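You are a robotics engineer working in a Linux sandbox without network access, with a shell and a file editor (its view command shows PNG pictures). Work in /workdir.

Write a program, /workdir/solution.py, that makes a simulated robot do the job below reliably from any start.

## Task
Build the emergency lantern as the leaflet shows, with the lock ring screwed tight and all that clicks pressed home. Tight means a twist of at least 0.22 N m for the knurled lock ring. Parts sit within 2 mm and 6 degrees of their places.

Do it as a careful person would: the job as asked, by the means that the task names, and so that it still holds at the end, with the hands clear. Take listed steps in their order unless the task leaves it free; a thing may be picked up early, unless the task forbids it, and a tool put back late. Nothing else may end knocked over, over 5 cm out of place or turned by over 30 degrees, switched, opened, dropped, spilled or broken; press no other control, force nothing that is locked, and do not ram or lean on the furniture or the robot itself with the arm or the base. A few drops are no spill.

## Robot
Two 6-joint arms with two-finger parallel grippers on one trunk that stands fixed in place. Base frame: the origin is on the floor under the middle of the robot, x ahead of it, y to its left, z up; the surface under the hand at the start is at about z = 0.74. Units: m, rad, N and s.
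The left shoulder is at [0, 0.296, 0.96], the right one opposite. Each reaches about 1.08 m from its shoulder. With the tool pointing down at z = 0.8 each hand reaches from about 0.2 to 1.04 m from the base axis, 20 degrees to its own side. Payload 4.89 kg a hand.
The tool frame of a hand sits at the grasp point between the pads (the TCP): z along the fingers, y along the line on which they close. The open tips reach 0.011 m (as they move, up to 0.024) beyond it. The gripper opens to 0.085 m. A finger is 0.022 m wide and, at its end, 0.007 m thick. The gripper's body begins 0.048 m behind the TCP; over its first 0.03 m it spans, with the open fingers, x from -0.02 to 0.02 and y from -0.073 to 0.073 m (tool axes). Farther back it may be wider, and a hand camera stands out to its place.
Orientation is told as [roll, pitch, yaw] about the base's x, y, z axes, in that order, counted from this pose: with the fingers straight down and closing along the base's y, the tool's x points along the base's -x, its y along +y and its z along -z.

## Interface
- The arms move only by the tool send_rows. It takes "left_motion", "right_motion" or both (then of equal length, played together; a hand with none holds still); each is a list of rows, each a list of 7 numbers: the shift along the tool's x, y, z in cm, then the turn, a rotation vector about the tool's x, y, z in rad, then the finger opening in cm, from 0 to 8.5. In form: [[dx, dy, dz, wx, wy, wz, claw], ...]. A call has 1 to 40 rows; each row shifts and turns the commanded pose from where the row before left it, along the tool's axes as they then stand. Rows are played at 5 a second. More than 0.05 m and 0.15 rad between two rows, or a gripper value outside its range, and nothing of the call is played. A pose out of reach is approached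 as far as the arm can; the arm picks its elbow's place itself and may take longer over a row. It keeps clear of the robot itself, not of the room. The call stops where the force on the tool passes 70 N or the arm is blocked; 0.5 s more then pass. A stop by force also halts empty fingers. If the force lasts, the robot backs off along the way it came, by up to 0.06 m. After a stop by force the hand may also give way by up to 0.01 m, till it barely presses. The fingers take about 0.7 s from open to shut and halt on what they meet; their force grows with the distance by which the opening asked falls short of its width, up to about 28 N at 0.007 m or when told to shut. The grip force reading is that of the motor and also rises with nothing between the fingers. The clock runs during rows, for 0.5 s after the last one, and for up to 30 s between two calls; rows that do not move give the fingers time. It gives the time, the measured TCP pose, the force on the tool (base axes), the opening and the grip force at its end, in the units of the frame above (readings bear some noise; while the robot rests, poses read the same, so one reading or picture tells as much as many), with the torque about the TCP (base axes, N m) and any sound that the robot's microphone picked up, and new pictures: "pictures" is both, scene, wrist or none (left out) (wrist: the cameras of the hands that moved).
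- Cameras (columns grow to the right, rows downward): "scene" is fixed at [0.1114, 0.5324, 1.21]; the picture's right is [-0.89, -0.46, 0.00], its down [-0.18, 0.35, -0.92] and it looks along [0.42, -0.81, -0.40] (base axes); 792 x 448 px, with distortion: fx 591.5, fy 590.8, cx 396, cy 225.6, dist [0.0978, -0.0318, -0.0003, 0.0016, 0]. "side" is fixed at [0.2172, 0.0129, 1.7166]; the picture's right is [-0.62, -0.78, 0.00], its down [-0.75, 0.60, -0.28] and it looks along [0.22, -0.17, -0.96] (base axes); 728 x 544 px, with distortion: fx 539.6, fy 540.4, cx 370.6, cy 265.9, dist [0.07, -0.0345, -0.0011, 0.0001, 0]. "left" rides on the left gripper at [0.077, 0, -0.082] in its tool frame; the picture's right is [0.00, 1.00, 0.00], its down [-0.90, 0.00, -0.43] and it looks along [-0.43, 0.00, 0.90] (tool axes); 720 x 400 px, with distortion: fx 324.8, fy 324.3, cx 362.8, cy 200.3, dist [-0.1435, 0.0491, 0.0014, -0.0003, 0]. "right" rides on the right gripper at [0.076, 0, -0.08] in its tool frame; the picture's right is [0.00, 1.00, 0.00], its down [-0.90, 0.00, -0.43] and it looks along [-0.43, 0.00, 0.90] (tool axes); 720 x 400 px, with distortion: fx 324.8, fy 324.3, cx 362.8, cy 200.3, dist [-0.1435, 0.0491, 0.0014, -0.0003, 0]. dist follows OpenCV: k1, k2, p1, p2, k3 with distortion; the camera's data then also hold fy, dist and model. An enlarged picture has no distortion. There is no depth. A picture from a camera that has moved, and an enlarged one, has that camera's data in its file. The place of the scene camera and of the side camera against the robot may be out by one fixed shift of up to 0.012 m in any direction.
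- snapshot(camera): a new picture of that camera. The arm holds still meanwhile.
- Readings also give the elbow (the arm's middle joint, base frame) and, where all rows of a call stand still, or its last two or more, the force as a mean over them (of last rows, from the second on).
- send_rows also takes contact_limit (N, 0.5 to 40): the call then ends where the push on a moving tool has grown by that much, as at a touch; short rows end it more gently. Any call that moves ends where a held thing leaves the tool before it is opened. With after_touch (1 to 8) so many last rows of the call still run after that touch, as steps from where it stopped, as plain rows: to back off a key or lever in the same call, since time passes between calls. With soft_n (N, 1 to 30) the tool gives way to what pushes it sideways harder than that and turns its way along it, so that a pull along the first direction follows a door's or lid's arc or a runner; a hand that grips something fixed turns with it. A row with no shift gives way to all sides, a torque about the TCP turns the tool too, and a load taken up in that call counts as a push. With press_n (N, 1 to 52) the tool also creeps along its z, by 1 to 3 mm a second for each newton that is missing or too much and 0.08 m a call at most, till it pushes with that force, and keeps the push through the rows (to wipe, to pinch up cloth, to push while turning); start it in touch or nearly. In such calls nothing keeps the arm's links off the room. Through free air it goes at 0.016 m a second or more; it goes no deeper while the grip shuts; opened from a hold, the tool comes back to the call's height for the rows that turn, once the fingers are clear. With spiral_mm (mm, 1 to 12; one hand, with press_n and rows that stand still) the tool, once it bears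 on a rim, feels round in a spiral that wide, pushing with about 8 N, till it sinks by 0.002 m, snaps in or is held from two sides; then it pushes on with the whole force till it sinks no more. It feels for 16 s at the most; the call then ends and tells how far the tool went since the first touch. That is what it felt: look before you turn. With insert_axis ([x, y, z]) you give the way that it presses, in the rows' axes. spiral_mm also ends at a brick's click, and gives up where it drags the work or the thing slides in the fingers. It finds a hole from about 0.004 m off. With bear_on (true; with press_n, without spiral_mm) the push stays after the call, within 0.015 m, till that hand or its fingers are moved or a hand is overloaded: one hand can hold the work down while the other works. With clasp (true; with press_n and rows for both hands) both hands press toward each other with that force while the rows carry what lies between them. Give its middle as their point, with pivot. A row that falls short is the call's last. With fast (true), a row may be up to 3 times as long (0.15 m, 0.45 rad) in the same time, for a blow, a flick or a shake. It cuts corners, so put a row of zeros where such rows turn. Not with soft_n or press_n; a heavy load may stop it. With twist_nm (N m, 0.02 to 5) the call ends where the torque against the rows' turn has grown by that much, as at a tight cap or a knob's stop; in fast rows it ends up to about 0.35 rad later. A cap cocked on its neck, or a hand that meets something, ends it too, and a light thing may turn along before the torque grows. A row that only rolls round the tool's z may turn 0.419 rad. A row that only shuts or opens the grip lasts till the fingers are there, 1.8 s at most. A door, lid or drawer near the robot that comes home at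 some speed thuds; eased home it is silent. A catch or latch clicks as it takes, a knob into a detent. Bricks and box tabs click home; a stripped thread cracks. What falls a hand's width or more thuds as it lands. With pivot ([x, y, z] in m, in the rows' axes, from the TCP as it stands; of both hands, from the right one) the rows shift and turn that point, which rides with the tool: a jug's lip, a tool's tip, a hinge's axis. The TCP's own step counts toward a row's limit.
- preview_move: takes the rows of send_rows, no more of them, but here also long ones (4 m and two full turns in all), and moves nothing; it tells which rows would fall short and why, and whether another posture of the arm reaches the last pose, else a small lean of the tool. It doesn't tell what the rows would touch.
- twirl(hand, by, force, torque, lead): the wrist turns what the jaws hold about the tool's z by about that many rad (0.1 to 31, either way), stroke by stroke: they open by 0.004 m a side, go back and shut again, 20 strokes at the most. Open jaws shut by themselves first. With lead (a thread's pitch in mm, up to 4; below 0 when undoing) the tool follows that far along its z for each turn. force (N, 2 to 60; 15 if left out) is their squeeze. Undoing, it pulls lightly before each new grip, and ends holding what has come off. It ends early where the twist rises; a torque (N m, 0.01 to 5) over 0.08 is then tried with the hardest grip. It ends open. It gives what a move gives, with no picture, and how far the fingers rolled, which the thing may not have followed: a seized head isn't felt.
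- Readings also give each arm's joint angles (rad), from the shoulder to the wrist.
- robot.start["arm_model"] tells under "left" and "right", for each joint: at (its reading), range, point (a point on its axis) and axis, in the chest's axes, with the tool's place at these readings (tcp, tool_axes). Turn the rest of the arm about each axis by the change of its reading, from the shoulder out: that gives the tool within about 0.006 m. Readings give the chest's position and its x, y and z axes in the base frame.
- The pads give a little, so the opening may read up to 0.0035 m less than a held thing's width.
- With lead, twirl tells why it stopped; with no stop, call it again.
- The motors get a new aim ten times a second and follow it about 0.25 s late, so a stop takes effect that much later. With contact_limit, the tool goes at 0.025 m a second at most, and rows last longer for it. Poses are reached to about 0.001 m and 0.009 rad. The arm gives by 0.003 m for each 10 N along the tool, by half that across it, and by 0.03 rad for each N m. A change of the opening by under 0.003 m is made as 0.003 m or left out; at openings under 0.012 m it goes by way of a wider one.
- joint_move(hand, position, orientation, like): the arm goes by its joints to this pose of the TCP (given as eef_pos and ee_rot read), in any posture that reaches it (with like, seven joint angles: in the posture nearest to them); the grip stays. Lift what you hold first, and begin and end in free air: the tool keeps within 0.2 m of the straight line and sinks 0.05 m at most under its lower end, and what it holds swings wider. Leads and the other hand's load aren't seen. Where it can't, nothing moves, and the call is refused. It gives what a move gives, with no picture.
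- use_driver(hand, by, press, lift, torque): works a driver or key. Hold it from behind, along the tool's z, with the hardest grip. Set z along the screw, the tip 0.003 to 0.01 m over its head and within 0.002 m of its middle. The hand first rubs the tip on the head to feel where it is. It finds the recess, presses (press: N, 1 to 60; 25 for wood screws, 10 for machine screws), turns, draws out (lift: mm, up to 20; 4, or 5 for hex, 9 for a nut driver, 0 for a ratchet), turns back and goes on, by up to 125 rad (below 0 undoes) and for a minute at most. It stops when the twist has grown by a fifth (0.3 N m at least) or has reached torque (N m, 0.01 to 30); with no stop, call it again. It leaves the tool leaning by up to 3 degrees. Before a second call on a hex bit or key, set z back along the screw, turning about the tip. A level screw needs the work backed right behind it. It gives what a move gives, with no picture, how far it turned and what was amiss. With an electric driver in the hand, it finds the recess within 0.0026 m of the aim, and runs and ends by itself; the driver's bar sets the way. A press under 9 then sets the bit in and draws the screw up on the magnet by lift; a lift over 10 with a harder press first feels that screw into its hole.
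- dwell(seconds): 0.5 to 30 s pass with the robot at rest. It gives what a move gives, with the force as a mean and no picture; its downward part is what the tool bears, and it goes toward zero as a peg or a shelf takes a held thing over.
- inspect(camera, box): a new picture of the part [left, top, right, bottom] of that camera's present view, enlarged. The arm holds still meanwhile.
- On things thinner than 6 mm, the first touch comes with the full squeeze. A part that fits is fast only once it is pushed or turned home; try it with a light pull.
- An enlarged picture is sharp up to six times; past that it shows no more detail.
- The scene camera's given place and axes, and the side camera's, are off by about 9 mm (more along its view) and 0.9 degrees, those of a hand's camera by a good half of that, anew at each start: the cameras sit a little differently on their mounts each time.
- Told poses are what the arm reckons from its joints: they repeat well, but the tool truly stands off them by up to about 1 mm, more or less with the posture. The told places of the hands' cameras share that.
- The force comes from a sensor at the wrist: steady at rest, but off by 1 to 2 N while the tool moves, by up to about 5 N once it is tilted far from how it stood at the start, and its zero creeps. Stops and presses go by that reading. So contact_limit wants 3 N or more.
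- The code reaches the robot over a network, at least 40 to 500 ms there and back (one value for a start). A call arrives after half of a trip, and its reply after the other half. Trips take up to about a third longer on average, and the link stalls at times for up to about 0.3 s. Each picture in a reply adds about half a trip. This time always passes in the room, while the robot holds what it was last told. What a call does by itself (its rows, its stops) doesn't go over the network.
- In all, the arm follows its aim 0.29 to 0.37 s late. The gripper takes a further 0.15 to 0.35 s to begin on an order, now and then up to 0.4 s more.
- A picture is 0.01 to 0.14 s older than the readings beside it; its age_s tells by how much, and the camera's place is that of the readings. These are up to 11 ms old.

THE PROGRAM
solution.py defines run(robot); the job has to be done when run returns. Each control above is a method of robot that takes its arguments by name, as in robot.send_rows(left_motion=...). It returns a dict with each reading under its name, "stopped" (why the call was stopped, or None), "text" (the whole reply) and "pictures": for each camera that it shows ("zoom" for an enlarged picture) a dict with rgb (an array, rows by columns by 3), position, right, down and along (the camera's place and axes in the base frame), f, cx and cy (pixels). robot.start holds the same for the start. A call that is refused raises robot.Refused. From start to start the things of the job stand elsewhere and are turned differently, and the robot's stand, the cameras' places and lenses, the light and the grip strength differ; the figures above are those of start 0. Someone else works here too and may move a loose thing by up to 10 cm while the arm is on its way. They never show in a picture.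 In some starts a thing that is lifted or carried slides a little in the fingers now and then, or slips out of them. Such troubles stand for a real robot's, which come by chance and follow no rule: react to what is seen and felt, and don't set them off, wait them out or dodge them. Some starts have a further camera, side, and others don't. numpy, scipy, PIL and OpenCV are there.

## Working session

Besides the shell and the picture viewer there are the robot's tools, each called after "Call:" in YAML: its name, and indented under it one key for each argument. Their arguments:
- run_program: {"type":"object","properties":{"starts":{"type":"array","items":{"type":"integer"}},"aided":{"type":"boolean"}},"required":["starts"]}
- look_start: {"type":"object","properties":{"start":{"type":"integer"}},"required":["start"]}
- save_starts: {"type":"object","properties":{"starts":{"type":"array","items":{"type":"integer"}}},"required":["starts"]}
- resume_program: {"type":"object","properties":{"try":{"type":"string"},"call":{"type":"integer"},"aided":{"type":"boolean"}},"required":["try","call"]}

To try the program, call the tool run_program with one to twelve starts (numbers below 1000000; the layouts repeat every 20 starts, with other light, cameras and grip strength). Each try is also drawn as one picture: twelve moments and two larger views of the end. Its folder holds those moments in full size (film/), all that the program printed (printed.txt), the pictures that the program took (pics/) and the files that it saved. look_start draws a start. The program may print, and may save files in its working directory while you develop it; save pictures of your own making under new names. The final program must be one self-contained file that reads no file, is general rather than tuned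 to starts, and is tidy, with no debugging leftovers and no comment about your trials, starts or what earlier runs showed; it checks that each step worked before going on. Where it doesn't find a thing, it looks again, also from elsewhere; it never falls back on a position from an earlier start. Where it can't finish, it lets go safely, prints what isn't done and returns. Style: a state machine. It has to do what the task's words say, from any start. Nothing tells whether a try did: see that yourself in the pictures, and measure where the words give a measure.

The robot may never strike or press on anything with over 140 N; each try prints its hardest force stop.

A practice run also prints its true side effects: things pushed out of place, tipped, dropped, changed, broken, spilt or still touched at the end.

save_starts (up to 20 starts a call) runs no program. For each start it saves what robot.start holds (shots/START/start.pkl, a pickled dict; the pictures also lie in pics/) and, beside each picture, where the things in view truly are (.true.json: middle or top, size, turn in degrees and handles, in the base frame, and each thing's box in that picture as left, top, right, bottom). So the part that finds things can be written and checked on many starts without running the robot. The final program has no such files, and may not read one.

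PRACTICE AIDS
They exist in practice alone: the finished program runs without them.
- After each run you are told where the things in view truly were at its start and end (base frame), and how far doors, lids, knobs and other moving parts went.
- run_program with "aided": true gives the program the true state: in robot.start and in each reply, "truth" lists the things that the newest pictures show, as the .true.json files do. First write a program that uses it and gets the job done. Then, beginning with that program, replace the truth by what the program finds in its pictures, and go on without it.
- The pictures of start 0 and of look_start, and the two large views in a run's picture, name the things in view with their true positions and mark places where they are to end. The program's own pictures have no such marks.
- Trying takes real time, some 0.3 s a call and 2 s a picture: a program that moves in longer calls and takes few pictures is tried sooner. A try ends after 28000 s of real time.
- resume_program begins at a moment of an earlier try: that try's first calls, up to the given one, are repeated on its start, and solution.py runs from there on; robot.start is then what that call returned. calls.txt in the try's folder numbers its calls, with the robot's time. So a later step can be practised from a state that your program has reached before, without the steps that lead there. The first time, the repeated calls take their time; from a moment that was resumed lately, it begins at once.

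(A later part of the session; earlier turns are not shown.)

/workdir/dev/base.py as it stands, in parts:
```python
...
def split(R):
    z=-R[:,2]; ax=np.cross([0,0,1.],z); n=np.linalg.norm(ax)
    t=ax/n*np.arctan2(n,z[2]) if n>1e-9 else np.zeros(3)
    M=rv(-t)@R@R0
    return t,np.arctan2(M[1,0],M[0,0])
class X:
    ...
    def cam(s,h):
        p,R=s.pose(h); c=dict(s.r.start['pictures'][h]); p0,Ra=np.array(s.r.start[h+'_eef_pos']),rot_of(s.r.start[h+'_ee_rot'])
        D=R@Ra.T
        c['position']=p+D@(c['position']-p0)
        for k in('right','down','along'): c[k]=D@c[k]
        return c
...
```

```bash
cd /workdir; cat > dev/geo.py <<'E'
import numpy as np, cv2
from scipy.spatial.transform import Rotation as Rot
MM=1e-3
R0=np.diag([-1.,1.,-1.])
def rv(w): return cv2.Rodrigues(np.asarray(w,float))[0]
def rlog(R): return Rot.from_matrix(R).as_rotvec()
def pose(p=(0,0,0),R=None):
    T=np.eye(4); T[:3,3]=p
    if R is not None: T[:3,:3]=R
    return T
def inv(T): return pose(-T[:3,:3].T@T[:3,3],T[:3,:3].T)
def apply(T,P): return np.asarray(P)@T[:3,:3].T+T[:3,3]
def unit(v): return v/np.maximum(np.linalg.norm(v,axis=-1,keepdims=True),1e-12)
def rect(w,d,r=0,x=0,y=0,n=6):
    pts=[]
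    for k,(sx,sy) in enumerate(((1,1),(-1,1),(-1,-1),(1,-1))):
        for a in (np.linspace(0,np.pi/2,n)+k*np.pi/2 if r else [0]):
            pts.append((x+sx*(w/2-r)+r*np.cos(a),y+sy*(d/2-r)+r*np.sin(a)))
    return np.array(pts)
def circle(r,x=0,y=0,n=40):
    a=np.arange(n)*2*np.pi/n
    return np.stack([x+r*np.cos(a),y+r*np.sin(a)],1)
def loft(*levels,caps=(True,True)):
    L=[np.column_stack([o,np.broadcast_to(z,len(o))]) for o,z in levels]
    mid=lambda l:np.broadcast_to(l.mean(0),l.shape)
    return np.array([mid(L[0])]*caps[0]+L+[mid(L[-1])]*caps[1])
def prism(o,z0,z1): return loft((o,z0),(o,z1))
def box(w,d,z0,z1,x=0,y=0,r=0): return prism(rect(w,d,r,x,y),z0,z1)
def lathe(*prof,x=0,y=0,n=40,caps=(True,True)): return loft(*[(circle(r,x,y,n),z) for r,z in prof],caps=caps)
def pocket(w,d,iw,id_,z0,z1,zf,x,y):
    o,i=rect(w,d,0,x,y),rect(iw,id_,0,x,y)
    return loft((o,z0),(o,z1),(i,z1),(i,zf))
def facing(l,z=0):
    """A loft's z becomes -y (the front), its y becomes z."""
    return np.stack([l[...,0],-l[...,2],l[...,1]+z],-1)
class Mesh:
    def __init__(s,lofts):
        V,Q,E,F,tone=[],[],[],[],[]; nv=nf=0
        for l,t in lofts:
            L,K,_=l.shape; v=np.arange(L*K).reshape(L,K)+nv; w=np.roll(v,-1,1); f=np.arange((L-1)*K).reshape(L-1,K)+nf
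            Q.append(np.stack([v[:-1],w[:-1],w[1:],v[1:]],-1).reshape(-1,4))
            none=np.full((1,K),-1)
            E+=[np.stack([v,w],-1).reshape(-1,2),np.stack([v[:-1],v[1:]],-1).reshape(-1,2)]
            F+=[np.stack([np.vstack([f,none]),np.vstack([none,f])],-1).reshape(-1,2),np.stack([np.roll(f,1,1),f],-1).reshape(-1,2)]
            V.append(l.reshape(-1,3)*MM); tone+=[t]*f.size; nv+=L*K; nf+=f.size
        s.V=V=np.vstack(V); s.Q=Q=np.vstack(Q); E=np.vstack(E); F=np.vstack(F); s.tone=np.array(tone)
        n=np.cross(V[Q[:,2]]-V[Q[:,0]],V[Q[:,3]]-V[Q[:,1]]); s.area=np.linalg.norm(n,axis=1)/2; s.N=unit(n); s.C=V[Q].mean(1)
        rim=(F<0).any(1); F=np.where(F<0,F.max(1,keepdims=True),F)
        c=(s.N[F[:,0]]*s.N[F[:,1]]).sum(1)
        ok=(np.linalg.norm(V[E[:,0]]-V[E[:,1]],axis=1)>2e-5)&(rim|(c<0.9999))
        s.E,s.F,s.sharp=E[ok],F[ok],(rim|(c<0.85))[ok]
        T=np.vstack([Q[:,[0,1,2]],Q[:,[0,2,3]]]); ok=np.linalg.norm(np.cross(V[T[:,1]]-V[T[:,0]],V[T[:,2]]-V[T[:,0]]),axis=1)>1e-8
        s.T,s.Tface=T[ok],np.tile(np.arange(len(Q)),2)[ok]
        s.lo,s.hi=V.min(0),V.max(0); s.mid=(s.lo+s.hi)/2; s.radius=np.linalg.norm(V-s.mid,axis=1).max()
    def front(s,eye): return ((eye-s.C)*s.N).sum(1)>0
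class View:
    def __init__(s,rgb,T,f,cx,cy):
        s.rgb,s.T,s.f,s.c=rgb,T,f,np.array([cx,cy]); s.h,s.w=rgb.shape[:2]; s._log={}
    def pix(s,Pc): return Pc[...,:2]/np.maximum(Pc[...,2:],1e-3)*s.f+s.c
    def project(s,P): return s.pix(apply(inv(s.T),P))
    def log(s,blur):
        if blur not in s._log: s._log[blur]=np.log(cv2.GaussianBlur(s.rgb.astype(np.float32),(0,0),blur)+12)
        return s._log[blur]
    def inside(s,uv,m=0): return (uv[...,0]>m)&(uv[...,0]<s.w-1-m)&(uv[...,1]>m)&(uv[...,1]<s.h-1-m)
def triangles(view,things):
    out=[]
    for mesh,T in things:
        M=inv(view.T)@T; P=apply(M,mesh.V)[mesh.T[mesh.front(inv(M)[:3,3])[mesh.Tface]]]
        out.append(P[P[:,:,2].min(1)>0.01])
    return np.concatenate(out) if out else np.zeros((0,3,3))
def hidden(view,Pc,tri,slack=4e-4):
    uv,t=view.pix(Pc).astype(np.float32),view.pix(tri).astype(np.float32); lo,hi=t.min(1),t.max(1)
    i,j=np.nonzero((uv[:,None,0]>lo[:,0])&(uv[:,None,0]<hi[:,0])&(uv[:,None,1]>lo[:,1])&(uv[:,None,1]<hi[:,1]))
    d=t[j]-uv[i,None]; a,b=np.roll(d,-1,1),np.roll(d,-2,1); w=a[...,0]*b[...,1]-a[...,1]*b[...,0]
    tot=w.sum(1,keepdims=True); w=w/np.where(abs(tot)<1e-6,1e-6,tot)
    ok=(w>=0).all(1)&(abs(tot[:,0])>1e-3)
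    out=np.zeros(len(Pc),bool); i,j,w=i[ok],j[ok],w[ok]
    out[i[1/(w/tri[j,:,2]).sum(1)<Pc[i,2]-slack]]=True
    return out
def cover(view,tri):
    m=np.zeros((view.h,view.w),np.uint8)
    for t in np.clip(view.pix(tri)*16,-1e6,1e6).astype(np.int32): cv2.fillConvexPoly(m,t,1,8,4)
    return m
def lookup(img,uv):
    uv=uv.astype(np.float32)
    shape=uv.shape[:-1]; flat=uv.reshape(-1,2); n=len(flat); pad=-n%256
    m=np.vstack([flat,np.zeros((pad,2),np.float32)]).reshape(-1,256,2)
    return cv2.remap(img,m,None,cv2.INTER_LINEAR,borderMode=cv2.BORDER_REPLICATE).reshape(n+pad,-1)[:n].reshape(*shape,-1)
def edge_samples(view,mesh,T,others=(),step=5.):
    M=inv(view.T)@T; Vc=apply(M,mesh.V); fr=mesh.front(inv(M)[:3,3])[mesh.F]
    sil=fr[:,0]!=fr[:,1]; use=np.nonzero(sil|(mesh.sharp&fr[:,0]))[0]
    E=mesh.E[use]; d=view.pix(Vc[E[:,1]])-view.pix(Vc[E[:,0]]); ln=np.linalg.norm(d,axis=1); cum=np.cumsum(ln)
    at=np.arange(step/2,cum[-1],max(step,cum[-1]/4000)); k=np.searchsorted(cum,at); t=(1-(cum[k]-at)/ln[k])[:,None]
    E=E[k]; Pc=Vc[E[:,0]]*(1-t)+Vc[E[:,1]]*t; tang=unit(d[k]); nrm=np.stack([tang[:,1],-tang[:,0]],1)
    own=triangles(view,[(mesh,T)])
    ok=view.inside(view.pix(Pc),4); ok[ok]=~hidden(view,Pc[ok],own)
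    E,t,Pc,nrm=E[ok],t[ok],Pc[ok],nrm[ok]
    off=np.column_stack([nrm,np.zeros(len(nrm))])*Pc[:,2:]/view.f
    if len(others) and len(Pc):
        tri=triangles(view,others); ok=~(hidden(view,Pc+4*off,tri)|hidden(view,Pc-4*off,tri))
        E,t,Pc,nrm,off=E[ok],t[ok],Pc[ok],nrm[ok],off[ok]
    a,b=(hidden(view,(Pc+sg*1.5*off)*9,own) for sg in(1,-1))
    nrm[a&~b]*=-1
    return dict(E=E,t=t,P=apply(inv(M),Pc),n=nrm,outline=a!=b)
def profiles(view,uv,n,reach):
    """Colour steps across each edge sample: their offsets in pixels and their strengths."""
    ds=max(1.,reach/12); img=view.log(round(max(0.7,ds*0.6),1))
    s=np.arange(-reach-2*ds,reach+2.01*ds,ds); tang=np.stack([-n[:,1],n[:,0]],1)
    pr=sum(lookup(img,uv[:,None]+n[:,None]*s[:,None]+tang[:,None]*k*ds) for k in(-1.5,0,1.5))/3
    return s[1:-1],pr[:,2:]-pr[:,:-2]
def match(view,uv,n,reach):
    s,g=profiles(view,uv,n,reach); g=np.linalg.norm(g,axis=2)
    a,b,c=g[:,:-2],g[:,1:-1],g[:,2:]; peak=(b>=a)&(b>c)
    off=s[1:-1]+(s[1]-s[0])*0.5*(a-c)/np.where(peak,a-2*b+c-1e-9,-1)
    q=np.where(peak,b*b/(b*b+0.15**2)*np.sqrt(np.minimum(b,1.)),0)
    k=np.argmax(q*np.exp(-0.5*(off/(0.6*reach))**2),1); i=np.arange(len(k))
    return off[i,k]*peak[i,k],q[i,k]
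E
cat > dev/models.py <<'E'
from geo import *
def chassis(p):
    o=rect(138,58,p['r']); s=rect(p['sw'],p['sd'],p['sr'])
    L=[prism(o,0,p['h']),prism(s,p['h'],p['sh']),
       pocket(p['bw'],p['bd'],p['biw'],p['bid'],p['sh'],p['bh'],p['bf'],p['bx'],p['by']),
       pocket(p['rw'],p['rd'],p['riw'],p['rid'],p['sh'],p['rh'],p['rf'],p['rx'],p['ry'])]
    for sg in(-1,1): L.append(box(p['pw'],p['pd'],p['sh'],p['ph'],p['px']+sg*p['ps'],p['py']))
    return [(l,'dark') for l in L]
def shell(p):
    def ring(w,d,r):
        o=rect(w,d,r); xs=[];zs=[]
        for c in(p['x1'],p['x2']):
            a=p['sw']/2; xs+=[c-a-p['ch'],c-a-.01,c-a,c+a,c+a+.01,c+a+p['ch']]; zs+=[p['h'],p['h']-p['ch'],p['sz'],p['sz'],p['h']-p['ch'],p['h']]
        return np.vstack([o[:18],[(x,-d/2) for x in xs],o[18:]]),np.r_[[p['h']]*18,zs,[p['h']]*6]
    o,z=ring(p['w'],p['d'],p['r']); i,_=ring(p['w']-2*p['t'],p['d']-2*p['t'],p['r']-p['t'])
    return [(loft((i,0),(o,0),(o,z),(i,z),(i,0),caps=(0,0)),'green')]
def battery(p): return [(box(p['w'],p['d'],0,p['h']),'blue')]
def card(p):
    t=p['t']/2
    return [(box(p['w'],p['t'],0,p['h']),'red'),(facing(box(p['aw'],p['ah'],t,t+p['at'],p['ax'],p['az'])),'dark'),(facing(box(p['bw'],p['bh'],t,t+p['bt'],p['bx'],p['bz'],1.5)),'any')]+[
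        (facing(lathe((p['cr'],t),(p['cr'],t+p['ct']),x=x,y=p['cz'],n=16)),'any') for x in(p['c1'],p['c2'])]
def relay(p):
    L=[(box(p['w'],p['d'],0,p['h']),'dark')]
    for sx in(-1,1):
        for sy in(-1,1):
            a,b=rect(p['pt'],p['pw'],0,sx*p['px'],sy*p['py']),rect(p['pt'],p['pw']-3,0,sx*p['px'],sy*p['py'])
            L.append((loft((b,-p['pl']),(a,1.5-p['pl']),(a,0)),'any'))
    return L
def panel(p):
    g=p['g']/2; t=g+p['t']
    L=[(box(p['w'],p['t'],0,p['h'],0,sg*(g+t)/2),'dark') for sg in(-1,1)]+[(box(p['cw'],p['ct'],p['c0'],p['c1']),'dark')]
    L.append((facing(lathe((p['br'],-t-p['bl']),(p['br'],-t),n=24),p['z']),'any'))
    L.append((facing(lathe((p['fr'],t),(p['fr'],t+p['fl']),n=24),p['z']),'any'))
    L.append((facing(lathe((p['kr'],t+p['fl']),(p['kr'],t+p['fl']+p['kl']),n=24),p['z']),'any'))
    return L
def deck(p):
    h=p['h']
    L=[(box(138,58,0,h,r=p['r']),'green'),
       (lathe((p['cr'],h),(p['cr'],p['ch']),(p['lr'],p['ch']),(p['lr'],p['sz']),(p['ir']+p['ic'],p['sz']),(p['ir'],p['sz']-p['ic']),(p['ir'],p['fz'])),'green'),
       (pocket(p['fw'],p['fd'],p['fiw'],p['fid'],h,p['fh'],p['fh']-6,p['fx'],0),'dark'),
       (lathe((p['kr'],h+p['nh']),(p['kr'],p['kh']-1),(p['kr']-1,p['kh']),x=p['kx'],n=16),'any'),
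       (lathe((p['nr'],h),(p['nr'],h+p['nh']),x=p['kx'],n=6),'any')]
    for sg in(-1,1): L.append((pocket(p['hw'],p['hd'],p['hiw'],p['hid'],h,p['hh'],p['hf'],sg*p['hx'],0),'green'))
    return L
def diode(p): return [(lathe((p['r'],0),(p['r'],p['h'])),'any'),(lathe((p['br'],p['h']),(p['br'],p['bh']-p['bc']),(p['br']-p['bc'],p['bh'])),'any'),(lathe((p['yr'],p['bh']),(p['yr'],p['bh']+.5),(p['yr']*.6,p['bh']+1.5)),'yellow')]
def reflector(p): return [(lathe((p['ir'],0),(p['r0'],0),(p['r'],p['h']),(p['tr'],p['h']),(p['ir'],p['iz']),(p['ir'],0),caps=(0,0)),'any')]
def dome(p):
    a=np.linspace(0,np.pi/2,7)
    return [(lathe((p['fr'],0),(p['fr'],p['fh']),(p['r0'],p['fh']),*zip(p['r']-p['c']+p['c']*np.cos(a),p['h']-p['cz']+p['cz']*np.sin(a))),'white')]
def ring(p): return [(lathe((p['ir'],0),(p['r'],0),(p['r'],p['h']-p['c']),(p['r']-p['c'],p['h']),(p['tr'],p['h']),(p['tr'],p['h']-p['t']),(p['ir'],p['h']-p['t']),(p['ir'],0),caps=(0,0)),'dark')]
def knob(p): return [(lathe((p['r'],0),(p['r'],p['h']-p['c']),(p['r']-p['c'],p['h']),n=24),'orange')]
def fuse(p):
    L=[(box(p['t'],p['w'],0,p['h']),'yellow')]
    for sg in(-1,1):
        a,b=rect(p['pt'],p['pw'],0,0,sg*p['py']),rect(p['pt'],p['pw']-3,0,0,sg*p['py'])
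        L.append((loft((b,-p['pl']),(a,1.5-p['pl']),(a,0)),'any'))
    return L
def handle(p):
    return [(box(p['lw'],p['ld'],0,p['z0'],sg*p['lx']),'dark') for sg in(-1,1)]+[(box(p['w'],p['d'],p['z0'],p['z1']),'dark'),(box(p['gw'],p['gd'],p['g0'],p['g1']),'dark')]
SHAPES=dict(
chassis=(chassis,dict(r=10,h=5,sw=132,sd=52,sr=7,sh=8,bw=57,bd=25,biw=53,bid=21,bh=18,bf=8,bx=-27,by=10,rw=35,rd=31,riw=29,rid=25,rh=26,rf=20,rx=38,ry=7,pw=7,pd=8,ph=31,px=-27,ps=25,py=-11)),
shell=(shell,dict(w=138,d=58,r=10,t=2.5,h=58,x1=-27,x2=27,sw=26,sz=31,ch=1)),
battery=(battery,dict(w=52,d=20,h=36)),
card=(card,dict(w=50,t=1.6,h=42,aw=12,ah=9,at=2.5,ax=-12,az=30,bw=11,bh=11,bt=4,bx=11,bz=28,cr=3,ct=4,c1=-7,c2=1,cz=16)),
relay=(relay,dict(w=28,d=24,h=26,pt=.8,pw=6.3,px=8,py=6,pl=12)),
rocker=(panel,dict(w=31,h=32,g=3.4,t=1.6,cw=25,ct=3.4,c0=3,c1=31,z=17,br=8.5,bl=6,fr=10.5,fl=2,kr=7.5,kl=2.5)),
jack=(panel,dict(w=31,h=32,g=3.4,t=1.6,cw=25,ct=3.4,c0=3,c1=31,z=17,br=5,bl=6,fr=7.5,fl=2,kr=3,kl=.2)),
deck=(deck,dict(r=10,h=5,cr=25,ch=14,lr=23.5,sz=12,ir=17.5,ic=1.5,fz=5,fw=14,fd=34,fiw=10,fid=30,fh=27,fx=-43,kr=3,kh=18,kx=42,nr=5,nh=2,hw=14,hd=16,hiw=9,hid=11,hh=15,hf=5,hx=60)),
diode=(diode,dict(r=17,h=17,br=9,bh=23,bc=1.2,yr=5.5)),
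reflector=(reflector,dict(r=17.5,r0=17.5,h=18,tr=16.5,ir=9.5,iz=4)),
dome=(dome,dict(fr=23,fh=2,r0=21,r=21,c=8,cz=8,h=53.5)),
ring=(ring,dict(r=28.3,h=13,c=.8,tr=21.5,t=2,ir=25.5)),
knob=(knob,dict(r=9,h=15,c=1)),
fuse=(fuse,dict(t=9,w=29,h=21,pt=.8,pw=8,py=8,pl=13)),
handle=(handle,dict(lw=8,ld=10,lx=60,z0=85,z1=96,w=130,d=12,gw=70,gd=14,g0=84,g1=97)),
)
E
cat > dev/shapefit.py <<'E'
"""Joint fit of camera mounts, part poses and part dimensions over logged pictures."""
import sys,pickle,json,os; sys.path.insert(0,'/workdir/dev')
from models import *
np.set_printoptions(suppress=True,linewidth=200,precision=2)
A=0.4467; CT=np.array([[0,-np.cos(A),-np.sin(A)],[1,0,0],[0,-np.sin(A),np.cos(A)]])
MOUNT=pose([0.0768,0,-0.081],CT)
def twist(x): return pose(x[:3],rv(x[3:]))
def draw(view,S,T,img=None,col=(0,0,255),gamma=0.7):
    img=(255*(view.rgb[:,:,::-1]/255.)**gamma).astype(np.uint8).copy() if img is None else img
    for (u,v),o in zip(view.project(apply(T,S['P'])),S['outline']): cv2.circle(img,(int(u*16),int(v*16)),10,col if o else (255,255,0),-1,cv2.LINE_AA,4)
    return img
def montage(ims,out,cols=2,sc=1):
    ims=[cv2.resize(i[::-1,::-1],None,fx=sc,fy=sc,interpolation=cv2.INTER_AREA) for i in ims]
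    H=max(i.shape[0] for i in ims);W=max(i.shape[1] for i in ims); M=np.zeros((-(-len(ims)//cols)*H,cols*W,3),np.uint8)
    for k,i in enumerate(ims): M[k//cols*H:k//cols*H+i.shape[0],k%cols*W:k%cols*W+i.shape[1]]=i
    cv2.imwrite(out,M)
class Job:
    def __init__(s,L,source='eef'):
        s.L=L; s.mount={h:np.zeros(6) for h in('left','right')}; s.shift={}; s.pose={}; s.obs=[]; s.dims={n:dict(v[1]) for n,v in SHAPES.items()}; s.source=source; s.views={}
    def key(s,k):
        e=s.L[k]; return (e['h'],*np.round(e['pose'][0],4))
    def view(s,k,mount=None,shift=None):
        e=s.L[k]; c=e['pic']
        C=pose(c['position'],np.stack([c['right'],c['down'],c['along']],1)); u,_,vt=np.linalg.svd(C[:3,:3]); C[:3,:3]=u@vt
        sh=s.shift.get(s.key(k),np.zeros(3)) if shift is None else shift
        T=pose(sh)@C@twist(s.mount[e['h']] if mount is None else mount)
        if k not in s.views: s.views[k]=View(c['rgb'],T,c['f'],c['cx'],c['cy'])
        s.views[k].T=T; return s.views[k]
    def mesh(s,n,d=None): return Mesh(SHAPES[n.split('#')[0]][0](d or s.dims[n.split('#')[0]]))
    def step(s,reach,free=(),cam=True,shifts=False,flat=(),verbose=False,dimsig=3.):
        names=sorted({n for n,k in s.obs}); idx={}; sig=[]; cur=[]
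        def add(key,sg,c=None): idx[key]=len(sig); sig.extend(sg); cur.extend(np.zeros(len(sg)) if c is None else c)
        for n in names: add(('p',n),[.02]*3+[1e-5 if n in flat else .3]*2+[.05])
        for h in s.mount: add(('m',h),[.005]*3+[.01]*3 if cam else [1e-8]*6,s.mount[h] if cam else None)
        if shifts:
            for key in {s.key(k) for n,k in s.obs}: add(('s',key),[.0004]*3,s.shift.get(key))
        fr=[(b,q) for b in sorted({n.split('#')[0] for n in names}) for q in s.dims[b] if b in free or (b,q) in free]
        for b,q in fr: add(('d',b,q),[dimsig])
        N=len(sig); H=np.diag(1/np.array(sig)**2); g=-np.array(cur)/np.array(sig)**2; st=[]
        meshes={n:s.mesh(n) for n in names}; dV={}
        for b,q in fr:
            d=dict(s.dims[b]); d[q]+=0.01; dV[b,q]=(np.vstack([l.reshape(-1,3) for l,t in SHAPES[b][0](d)])*MM-s.mesh(b).V)/0.01
        for n,k in s.obs:
            v=s.view(k); T=s.pose[n]; m=meshes[n]
            S=edge_samples(v,m,T,[(meshes[o],s.pose[o]) for o in names if o!=n],4)
            if len(S['P'])<10: continue
            Pw=apply(T,S['P']); Pc=apply(inv(v.T),Pw); px=reach*MM*v.f/Pc[:,2].mean(); px=max(px,2.)
            d,q=match(v,v.pix(Pc),S['n'],px); w=q*np.maximum(0,1-(d/px)**2)**2/(0.5*px)**2
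            a=np.column_stack([S['n'],-(S['n']*Pc[:,:2]).sum(1)/Pc[:,2]])*v.f/Pc[:,2:]; aw=a@v.T[:3,:3].T
            J=np.zeros((len(d),N)); i=idx['p',n]; J[:,i:i+3]=aw; J[:,i+3:i+6]=np.cross(Pw-T[:3,3],aw)
            i=idx['m',s.L[k]['h']]; J[:,i:i+3]=-a; J[:,i+3:i+6]=-np.cross(Pc,a)
            if shifts: i=idx['s',s.key(k)]; J[:,i:i+3]=-aw
            for b,qq in fr:
                if b==n.split('#')[0]: J[:,idx['d',b,qq]]=((dV[b,qq][S['E'][:,0]]*(1-S['t'])+dV[b,qq][S['E'][:,1]]*S['t'])@T[:3,:3].T*aw).sum(1)
            H+=J.T@(J*w[:,None]); g+=J.T@(w*d); st.append((n,k,round(float(np.sqrt((w*d*d).sum()/w.sum())),2),round(float(((abs(d)<1.2)&(q>.1)).mean()),2)))
        x=np.linalg.solve(H,g); sd=np.sqrt(np.diag(np.linalg.inv(H))); s.sd={}
        for key,i in idx.items():
            if key[0]=='p': T=s.pose[key[1]]; s.pose[key[1]]=pose(T[:3,3]+x[i:i+3],rv(x[i+3:i+6])@T[:3,:3])
            if key[0]=='m': s.mount[key[1]]=s.mount[key[1]]+x[i:i+6]
            if key[0]=='s': s.shift[key[1]]=s.shift.get(key[1],0)+x[i:i+3]
            if key[0]=='d': s.dims[key[1]][key[2]]+=x[i]; s.sd[key[1:]]=sd[i]
        s.st=st
    def report(s,dims=()):
        print('fit',s.st); print('mount',{h:m*1000 for h,m in s.mount.items()})
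        if s.shift: print('shift rms',np.sqrt((np.array(list(s.shift.values()))**2).mean(0))*1000)
        for n in sorted({n for n,k in s.obs}): print(' ',n,s.pose[n][:3,3]*1000,Rot.from_matrix(s.pose[n][:3,:3]).as_euler('xyz',degrees=True))
        for b in dims: print(b,', '.join(f"{q}={v:.2f}"+('?' if s.sd.get((b,q),0)>.15 else '') for q,v in s.dims[b].items()))
    def show(s,obs,out,cols=2,sc=1,gamma=.7):
        ims=[]
        for n,k in obs:
            v=s.view(k); ims.append(draw(v,edge_samples(v,s.mesh(n),s.pose[n],(),4),s.pose[n],gamma=gamma))
        montage(ims,out,cols,sc)
    def tri(s,n,*pts):
        """pts: (k,u,v) in the 180-degree turned picture -> point in the frame of part n, mm"""
        A=np.zeros((3,3));b=np.zeros(3)
        for k,u,vv in pts:
            v=s.view(k); d=v.T[:3,:3]@unit(np.r_[(np.array([v.w-1-u,v.h-1-vv])-v.c)/v.f,1]); M=np.eye(3)-np.outer(d,d); A+=M; b+=M@v.T[:3,3]
        return apply(inv(s.pose[n]),np.linalg.solve(A,b))*1000
def zpose(x,y,z,yaw): return pose([x,y,z],rv([0,0,np.radians(yaw)]))
E
cat > /tmp/f1.py <<'E'
import sys; sys.path.insert(0,'/workdir/dev')
from shapefit import *
L=pickle.load(open('/workdir/runs/004_start0/log.pkl','rb'))
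J=Job(L); tag=lambda t:[k for k,e in enumerate(L) if e['tag']==t]
J.pose['chassis']=zpose(.570,-.201,.74,-88); J.pose['shell']=zpose(.628,.070,.746,178); J.pose['deck']=zpose(.56,-.407,.751,-90); J.pose['diode']=zpose(.387,-.311,.746,0)
J.obs=[(n,k) for n in('chassis','shell','diode') for k in tag(n)]+[('deck',57),('deck',82),('deck',85)]
for r in(4,4,3,3,2,2): J.step(r,flat=('chassis','shell','deck','diode'))
J.report()
J.show([('chassis',5),('chassis',62),('shell',38),('shell',14),('deck',57),('deck',82)],'/tmp/a.png')
E
time python3 /tmp/f1.py
```

```text
fit [('chassis', 5, 2.78, 0.13), ('chassis', 17, 2.34, 0.26), ('chassis', 29, 2.49, 0.16), ('chassis', 51, 2.47, 0.27), ('chassis', 62, 2.04, 0.34), ('chassis', 68, 2.14, 0.32), ('chassis', 76, 2.57, 0.25), ('shell', 14, 2.67, 0.14), ('shell', 26, 2.08, 0.25), ('shell', 38, 1.91, 0.32), ('shell', 48, 2.7, 0.09), ('diode', 53, 2.24, 0.43), ('diode', 64, 2.23, 0.46), ('diode', 70, 2.68, 0.37), ('diode', 78, 3.95, 0.16), ('deck', 57, 2.1, 0.34), ('deck', 82, 2.14, 0.27), ('deck', 85, 1.55, 0.39)]
mount {'left': array([-3.44,  1.53, -1.25, 28.11,  4.93, -1.11]), 'right': array([ -1.76,  -5.23,  -5.06,  -1.86,  12.17, -16.52])}
  chassis [ 570.55 -201.16  733.18] [ -0.     0.   -87.36]
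  deck [ 559.69 -405.56  743.07] [  0.    -0.   -89.18]
  diode [ 386.67 -310.    737.06] [ 0.   -0.    0.02]
  shell [628.09  69.89 738.93] [  0.     0.   177.93]
real	0m3.530s
user	0m5.891s
sys	0m0.323s
```

View /tmp/a.png

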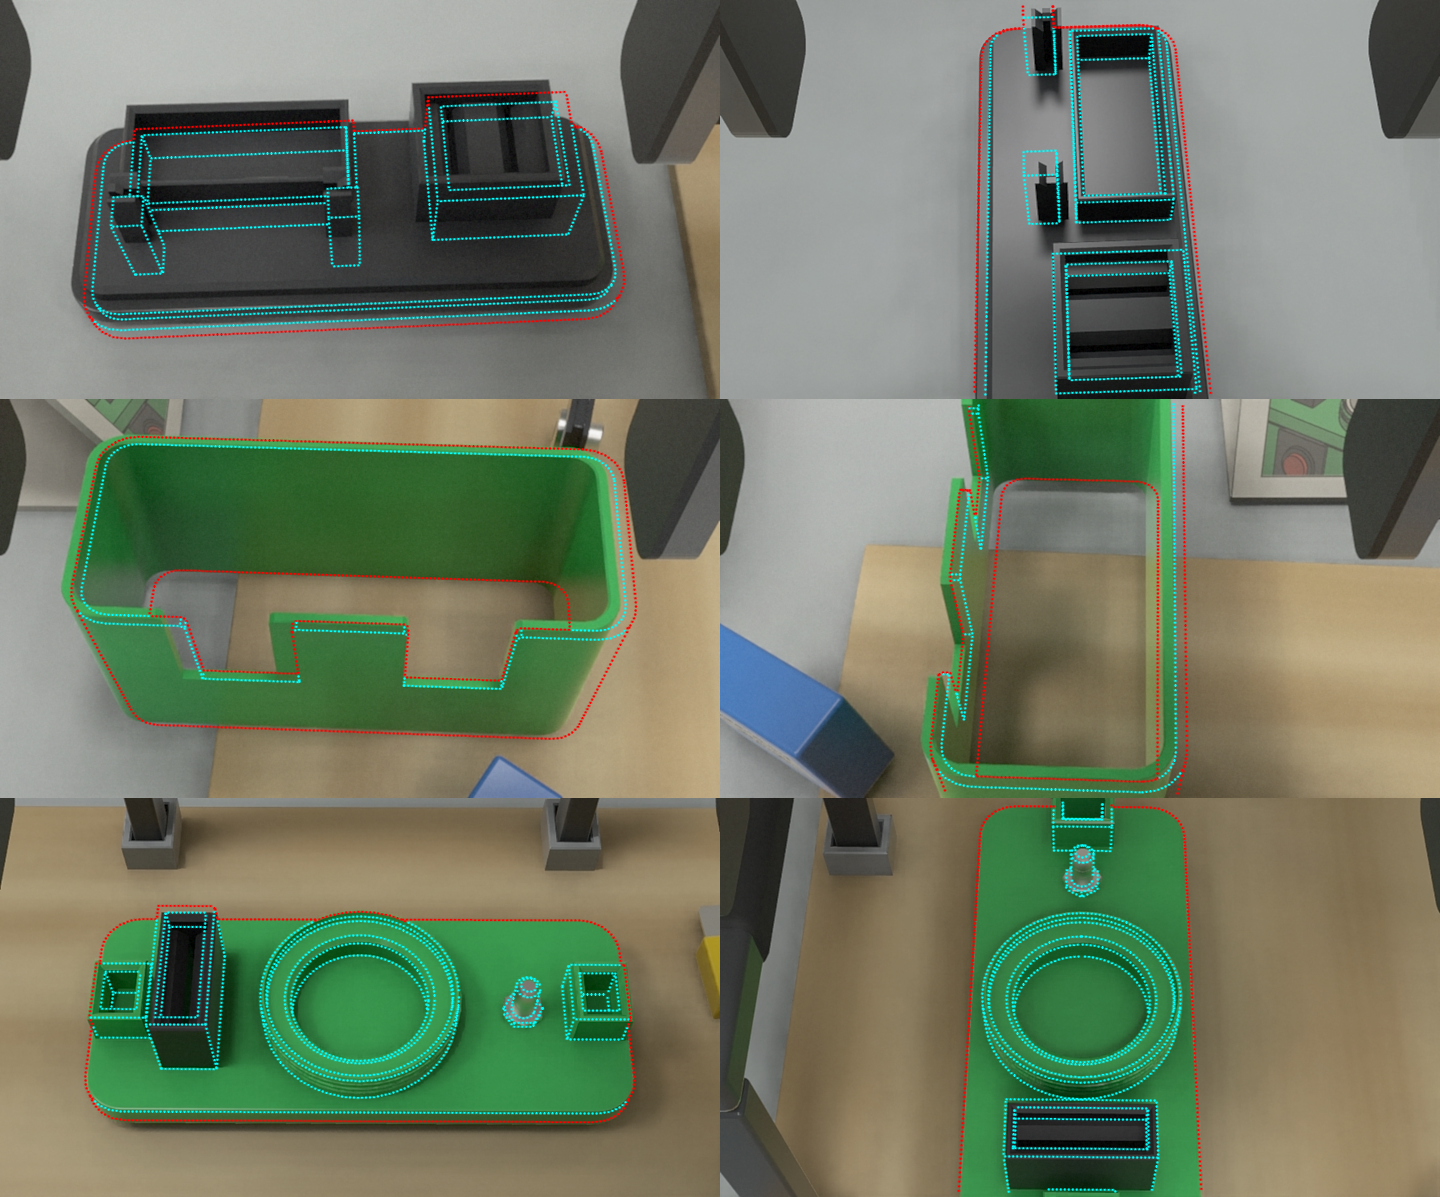

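```bash
cd /workdir; python3 - <<'E'
import re
s=open('dev/shapefit.py').read()
s=s.replace("for n in names: add(('p',n),[.02]*3+[1e-5 if n in flat else .3]*2+[.05])","for n in names: add(('p',n),[.02]*2+[1e-6 if n in fixz else .02]+[1e-5 if n in flat else .3]*2+[.05])")
s=s.replace("verbose=False,dimsig=3.)","fixz=(),outline=False,dimsig=3.)")
s=s.replace("w=q*np.maximum(0,1-(d/px)**2)**2/(0.5*px)**2","w=q*np.maximum(0,1-(d/px)**2)**2/(0.5*px)**2*(S['outline']|(not outline))+1e-12")
open('dev/shapefit.py','w').write(s)
E
cat > /tmp/f1.py <<'E'
import sys; sys.path.insert(0,'/workdir/dev')
from shapefit import *
L=pickle.load(open('/workdir/runs/004_start0/log.pkl','rb'))
J=Job(L); tag=lambda t:[k for k,e in enumerate(L) if e['tag']==t]
J.pose['chassis']=zpose(.570,-.201,.74,-88); J.pose['shell']=zpose(.628,.070,.746,178); J.pose['deck']=zpose(.56,-.407,.751,-90); J.pose['diode']=zpose(.387,-.311,.746,0)
J.obs=[(n,k) for n in('chassis','shell','diode') for k in tag(n)]+[('deck',57),('deck',82),('deck',85)]
A=('chassis','shell','deck','diode')
for r in(8,8,6,6,4,4,3): J.step(r,flat=A,fixz=A,outline=True)
J.report()
J.show([('chassis',5),('chassis',62),('shell',38),('shell',14),('deck',57),('chassis',29)],'/tmp/a.png',gamma=.55)
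pickle.dump((J.mount,J.pose,J.dims,J.shift),open('/tmp/j1.pkl','wb'))
E
time python3 /tmp/f1.py
```

```text
fit [('chassis', 5, 3.96, 0.13), ('chassis', 17, 1.75, 0.28), ('chassis', 29, 2.33, 0.14), ('chassis', 51, 1.71, 0.25), ('chassis', 62, 2.42, 0.23), ('chassis', 68, 2.07, 0.17), ('chassis', 76, 2.23, 0.17), ('shell', 14, 2.0, 0.41), ('shell', 26, 2.51, 0.52), ('shell', 38, 1.37, 0.54), ('shell', 48, 1.79, 0.48), ('diode', 53, 3.34, 0.23), ('diode', 64, 3.78, 0.17), ('diode', 70, 3.82, 0.19), ('diode', 78, 3.88, 0.21), ('deck', 57, 2.21, 0.25), ('deck', 82, 0.97, 0.36), ('deck', 85, 1.15, 0.51)]
mount {'left': array([-5.23, -3.6 , -9.36,  1.64,  0.56, -5.73]), 'right': array([  0.62,  -1.85, -14.71,  -1.3 ,   4.05,  -0.8 ])}
  chassis [ 570.48 -200.36  740.  ] [ -0.    -0.   -87.99]
  deck [ 559.33 -405.82  751.  ] [  0.     0.   -89.92]
  diode [ 386.47 -309.94  746.  ] [-0.    0.    3.12]
  shell [628.54  69.96 746.  ] [ -0.     0.   178.33]
real	0m3.908s
user	0m6.838s
sys	0m0.404s
```

View /tmp/a.png

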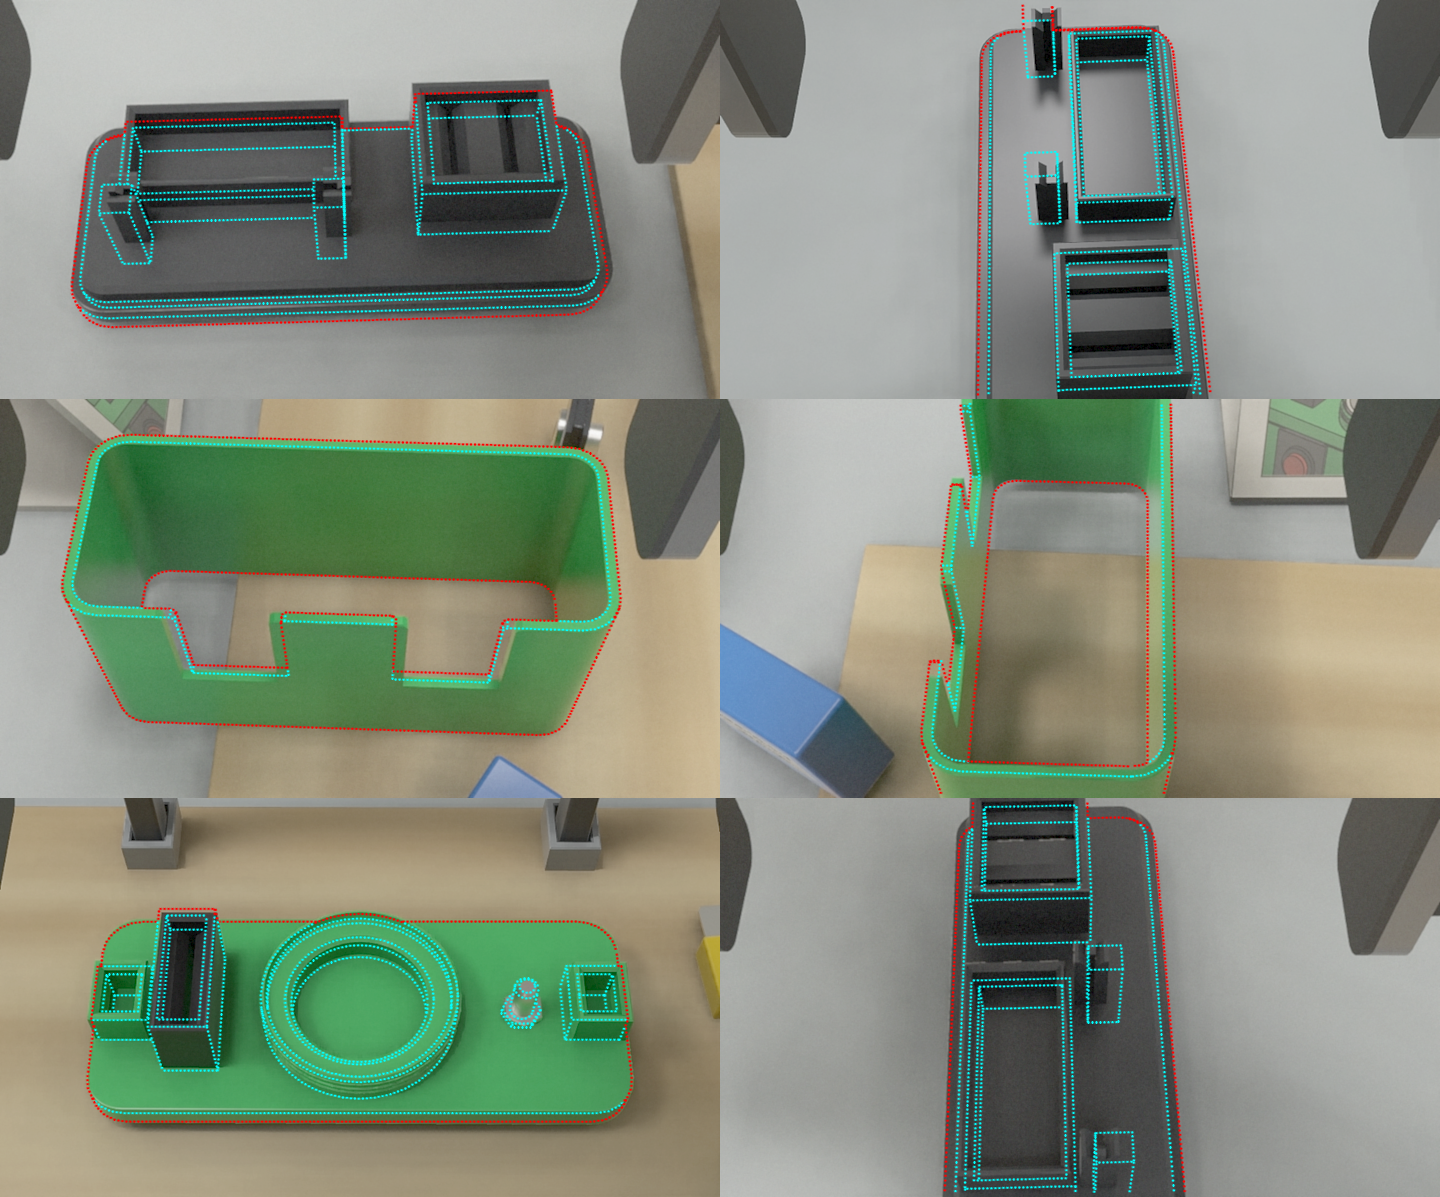

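```bash
cd /workdir; cat > /tmp/f2.py <<'E'
import sys; sys.path.insert(0,'/workdir/dev')
from shapefit import *
L=pickle.load(open('/workdir/runs/004_start0/log.pkl','rb'))
J=Job(L); J.mount,J.pose,J.dims,J.shift=pickle.load(open('/tmp/j1.pkl','rb'))
c='chassis'
print(J.tri(c,(5,127,106),(17,418,6)),J.tri(c,(5,348,101),(17,431,177)),J.tri(c,(5,351,181),(17,332,180)))
print(J.tri(c,(5,412,84),(17,434,219)),J.tri(c,(5,549,81),(17,445,353)),J.tri(c,(5,564,178),(17,305,357)),J.tri(c,(5,419,181),(17,303,222)))
print('post',J.tri(c,(5,338,186),(17,304,150)),'foot',J.tri(c,(5,351,236),(17,290,203)), 'socket foot',J.tri(c,(5,554,217),(17,307,395)),'pocket foot',J.tri(c,(5,347,205),(17,332,201)))
c='shell'
print(J.tri(c,(26,188,38),(38,514,223)),J.tri(c,(26,204,109),(38,498,289)),J.tri(c,(26,290,112),(38,405,285)),J.tri(c,(26,405,116),(38,276,281)),J.tri(c,(26,492,119),(38,184,278)))
E
python3 /tmp/f2.py
```

```text
[-54.06  23.81  22.19] [ 3.42 23.47 22.53] [ 3.42 -1.19 21.95]
[19.82 22.65 29.09] [54.45 22.49 29.4 ] [54.43 -7.63 29.5 ] [19.91 -7.72 29.57]
post [ 0.1  -7.84 29.55] foot [  3.34 -11.92  12.86] socket foot [55.87 -7.68 12.17] pocket foot [ 2.37 -1.31 11.49]
[ 43.07 -27.43  58.31] [ 43.52 -28.83  27.75] [ 17.81 -28.71  27.93] [-17.18 -28.77  27.9 ] [-42.91 -28.74  27.84]
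```

```bash
cd /workdir; cat > /tmp/f2.py <<'E'
import sys; sys.path.insert(0,'/workdir/dev')
from shapefit import *
L=pickle.load(open('/workdir/runs/004_start0/log.pkl','rb'))
J=Job(L); J.mount,J.pose,J.dims,J.shift=pickle.load(open('/tmp/j1.pkl','rb')); tag=lambda t:[k for k,e in enumerate(L) if e['tag']==t]
J.dims['chassis'].update(h=7,sh=11,bw=57.5,bd=25,bh=22,bf=11,bx=-25.5,by=11,rx=37,ry=7.5,rd=30.5,rh=29,rf=23,ph=30,px=-25.5,py=-8)
J.dims['shell'].update(x1=-30,x2=30,sz=28)
J.obs=[(n,k) for n in('chassis','shell','diode') for k in tag(n)]+[('deck',57),('deck',82),('deck',85)]
A=('chassis','shell','deck','diode')
for r in(3,3,2,2): J.step(r,flat=A,fixz=A)
for r in(2,2,2,1.5,1.5,1,1,1,.7,.7): J.step(r,flat=A,fixz=('chassis','shell','diode'),free=A,dimsig=.3,shifts=True)
J.report(A)
J.show([('chassis',5),('chassis',62),('shell',38),('diode',53),('deck',57),('deck',82)],'/tmp/a.png',gamma=.55)
pickle.dump((J.mount,J.pose,J.dims,J.shift),open('/tmp/j2.pkl','wb'))
E
python3 /tmp/f2.py
```

```text
fit [('chassis', 5, 0.71, 0.72), ('chassis', 17, 0.66, 0.83), ('chassis', 29, 0.58, 0.76), ('chassis', 51, 0.68, 0.74), ('chassis', 62, 0.55, 0.84), ('chassis', 68, 0.59, 0.77), ('chassis', 76, 0.65, 0.67), ('shell', 14, 0.4, 0.95), ('shell', 26, 0.54, 0.89), ('shell', 38, 0.43, 0.93), ('shell', 48, 0.42, 0.88), ('diode', 53, 0.79, 0.89), ('diode', 64, 0.88, 0.84), ('diode', 70, 0.8, 0.84), ('diode', 78, 0.92, 0.8), ('deck', 57, 0.59, 0.8), ('deck', 82, 0.57, 0.84), ('deck', 85, 0.43, 0.88)]
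mount {'left': array([-4.12, -2.9 , -9.34,  6.02, -3.87, -0.7 ]), 'right': array([  1.35,  -2.38, -16.52,  -2.19,   1.19,   1.4 ])}
shift rms [0.39 0.34 0.44]
  chassis [ 570.27 -200.94  740.  ] [  0.    -0.   -88.12]
  deck [ 559.14 -406.06  749.22] [  0.   -0.  -90.3]
  diode [ 386.52 -310.04  746.  ] [0.   0.   1.97]
  shell [628.17  69.87 746.  ] [ -0.     0.   178.07]
chassis r=9.85, h=6.63, sw=135.55, sd=51.66, sr=9.25, sh=10.46, bw=57.43, bd=24.95, biw=52.94, bid=21.03, bh=20.80, bf=12.01, bx=-26.27, by=11.16, rw=34.98, rd=30.79, riw=28.46, rid=24.69, rh=28.05, rf=24.10, rx=36.30, ry=7.09, pw=6.49, pd=8.06, ph=29.69, px=-26.15, ps=25.37, py=-8.03
shell w=138.24, d=58.01, r=9.75, t=2.90, h=57.45, x1=-30.15, x2=30.16, sw=26.39, sz=27.39, ch=1.26
deck r=9.48?, h=7.49, cr=24.79, ch=16.41, lr=24.82, sz=13.18, ir=17.69, ic=0.01, fz=7.53, fw=14.19, fd=34.28, fiw=11.10, fid=29.93, fh=29.52, fx=-43.20, kr=3.10, kh=18.98?, kx=42.44, nr=5.26, nh=1.64?, hw=13.38, hd=17.18, hiw=8.51, hid=12.49, hh=16.88, hf=5.38?, hx=61.49
diode r=17.30, h=15.19, br=9.19, bh=20.14, bc=0.02, yr=5.22
```

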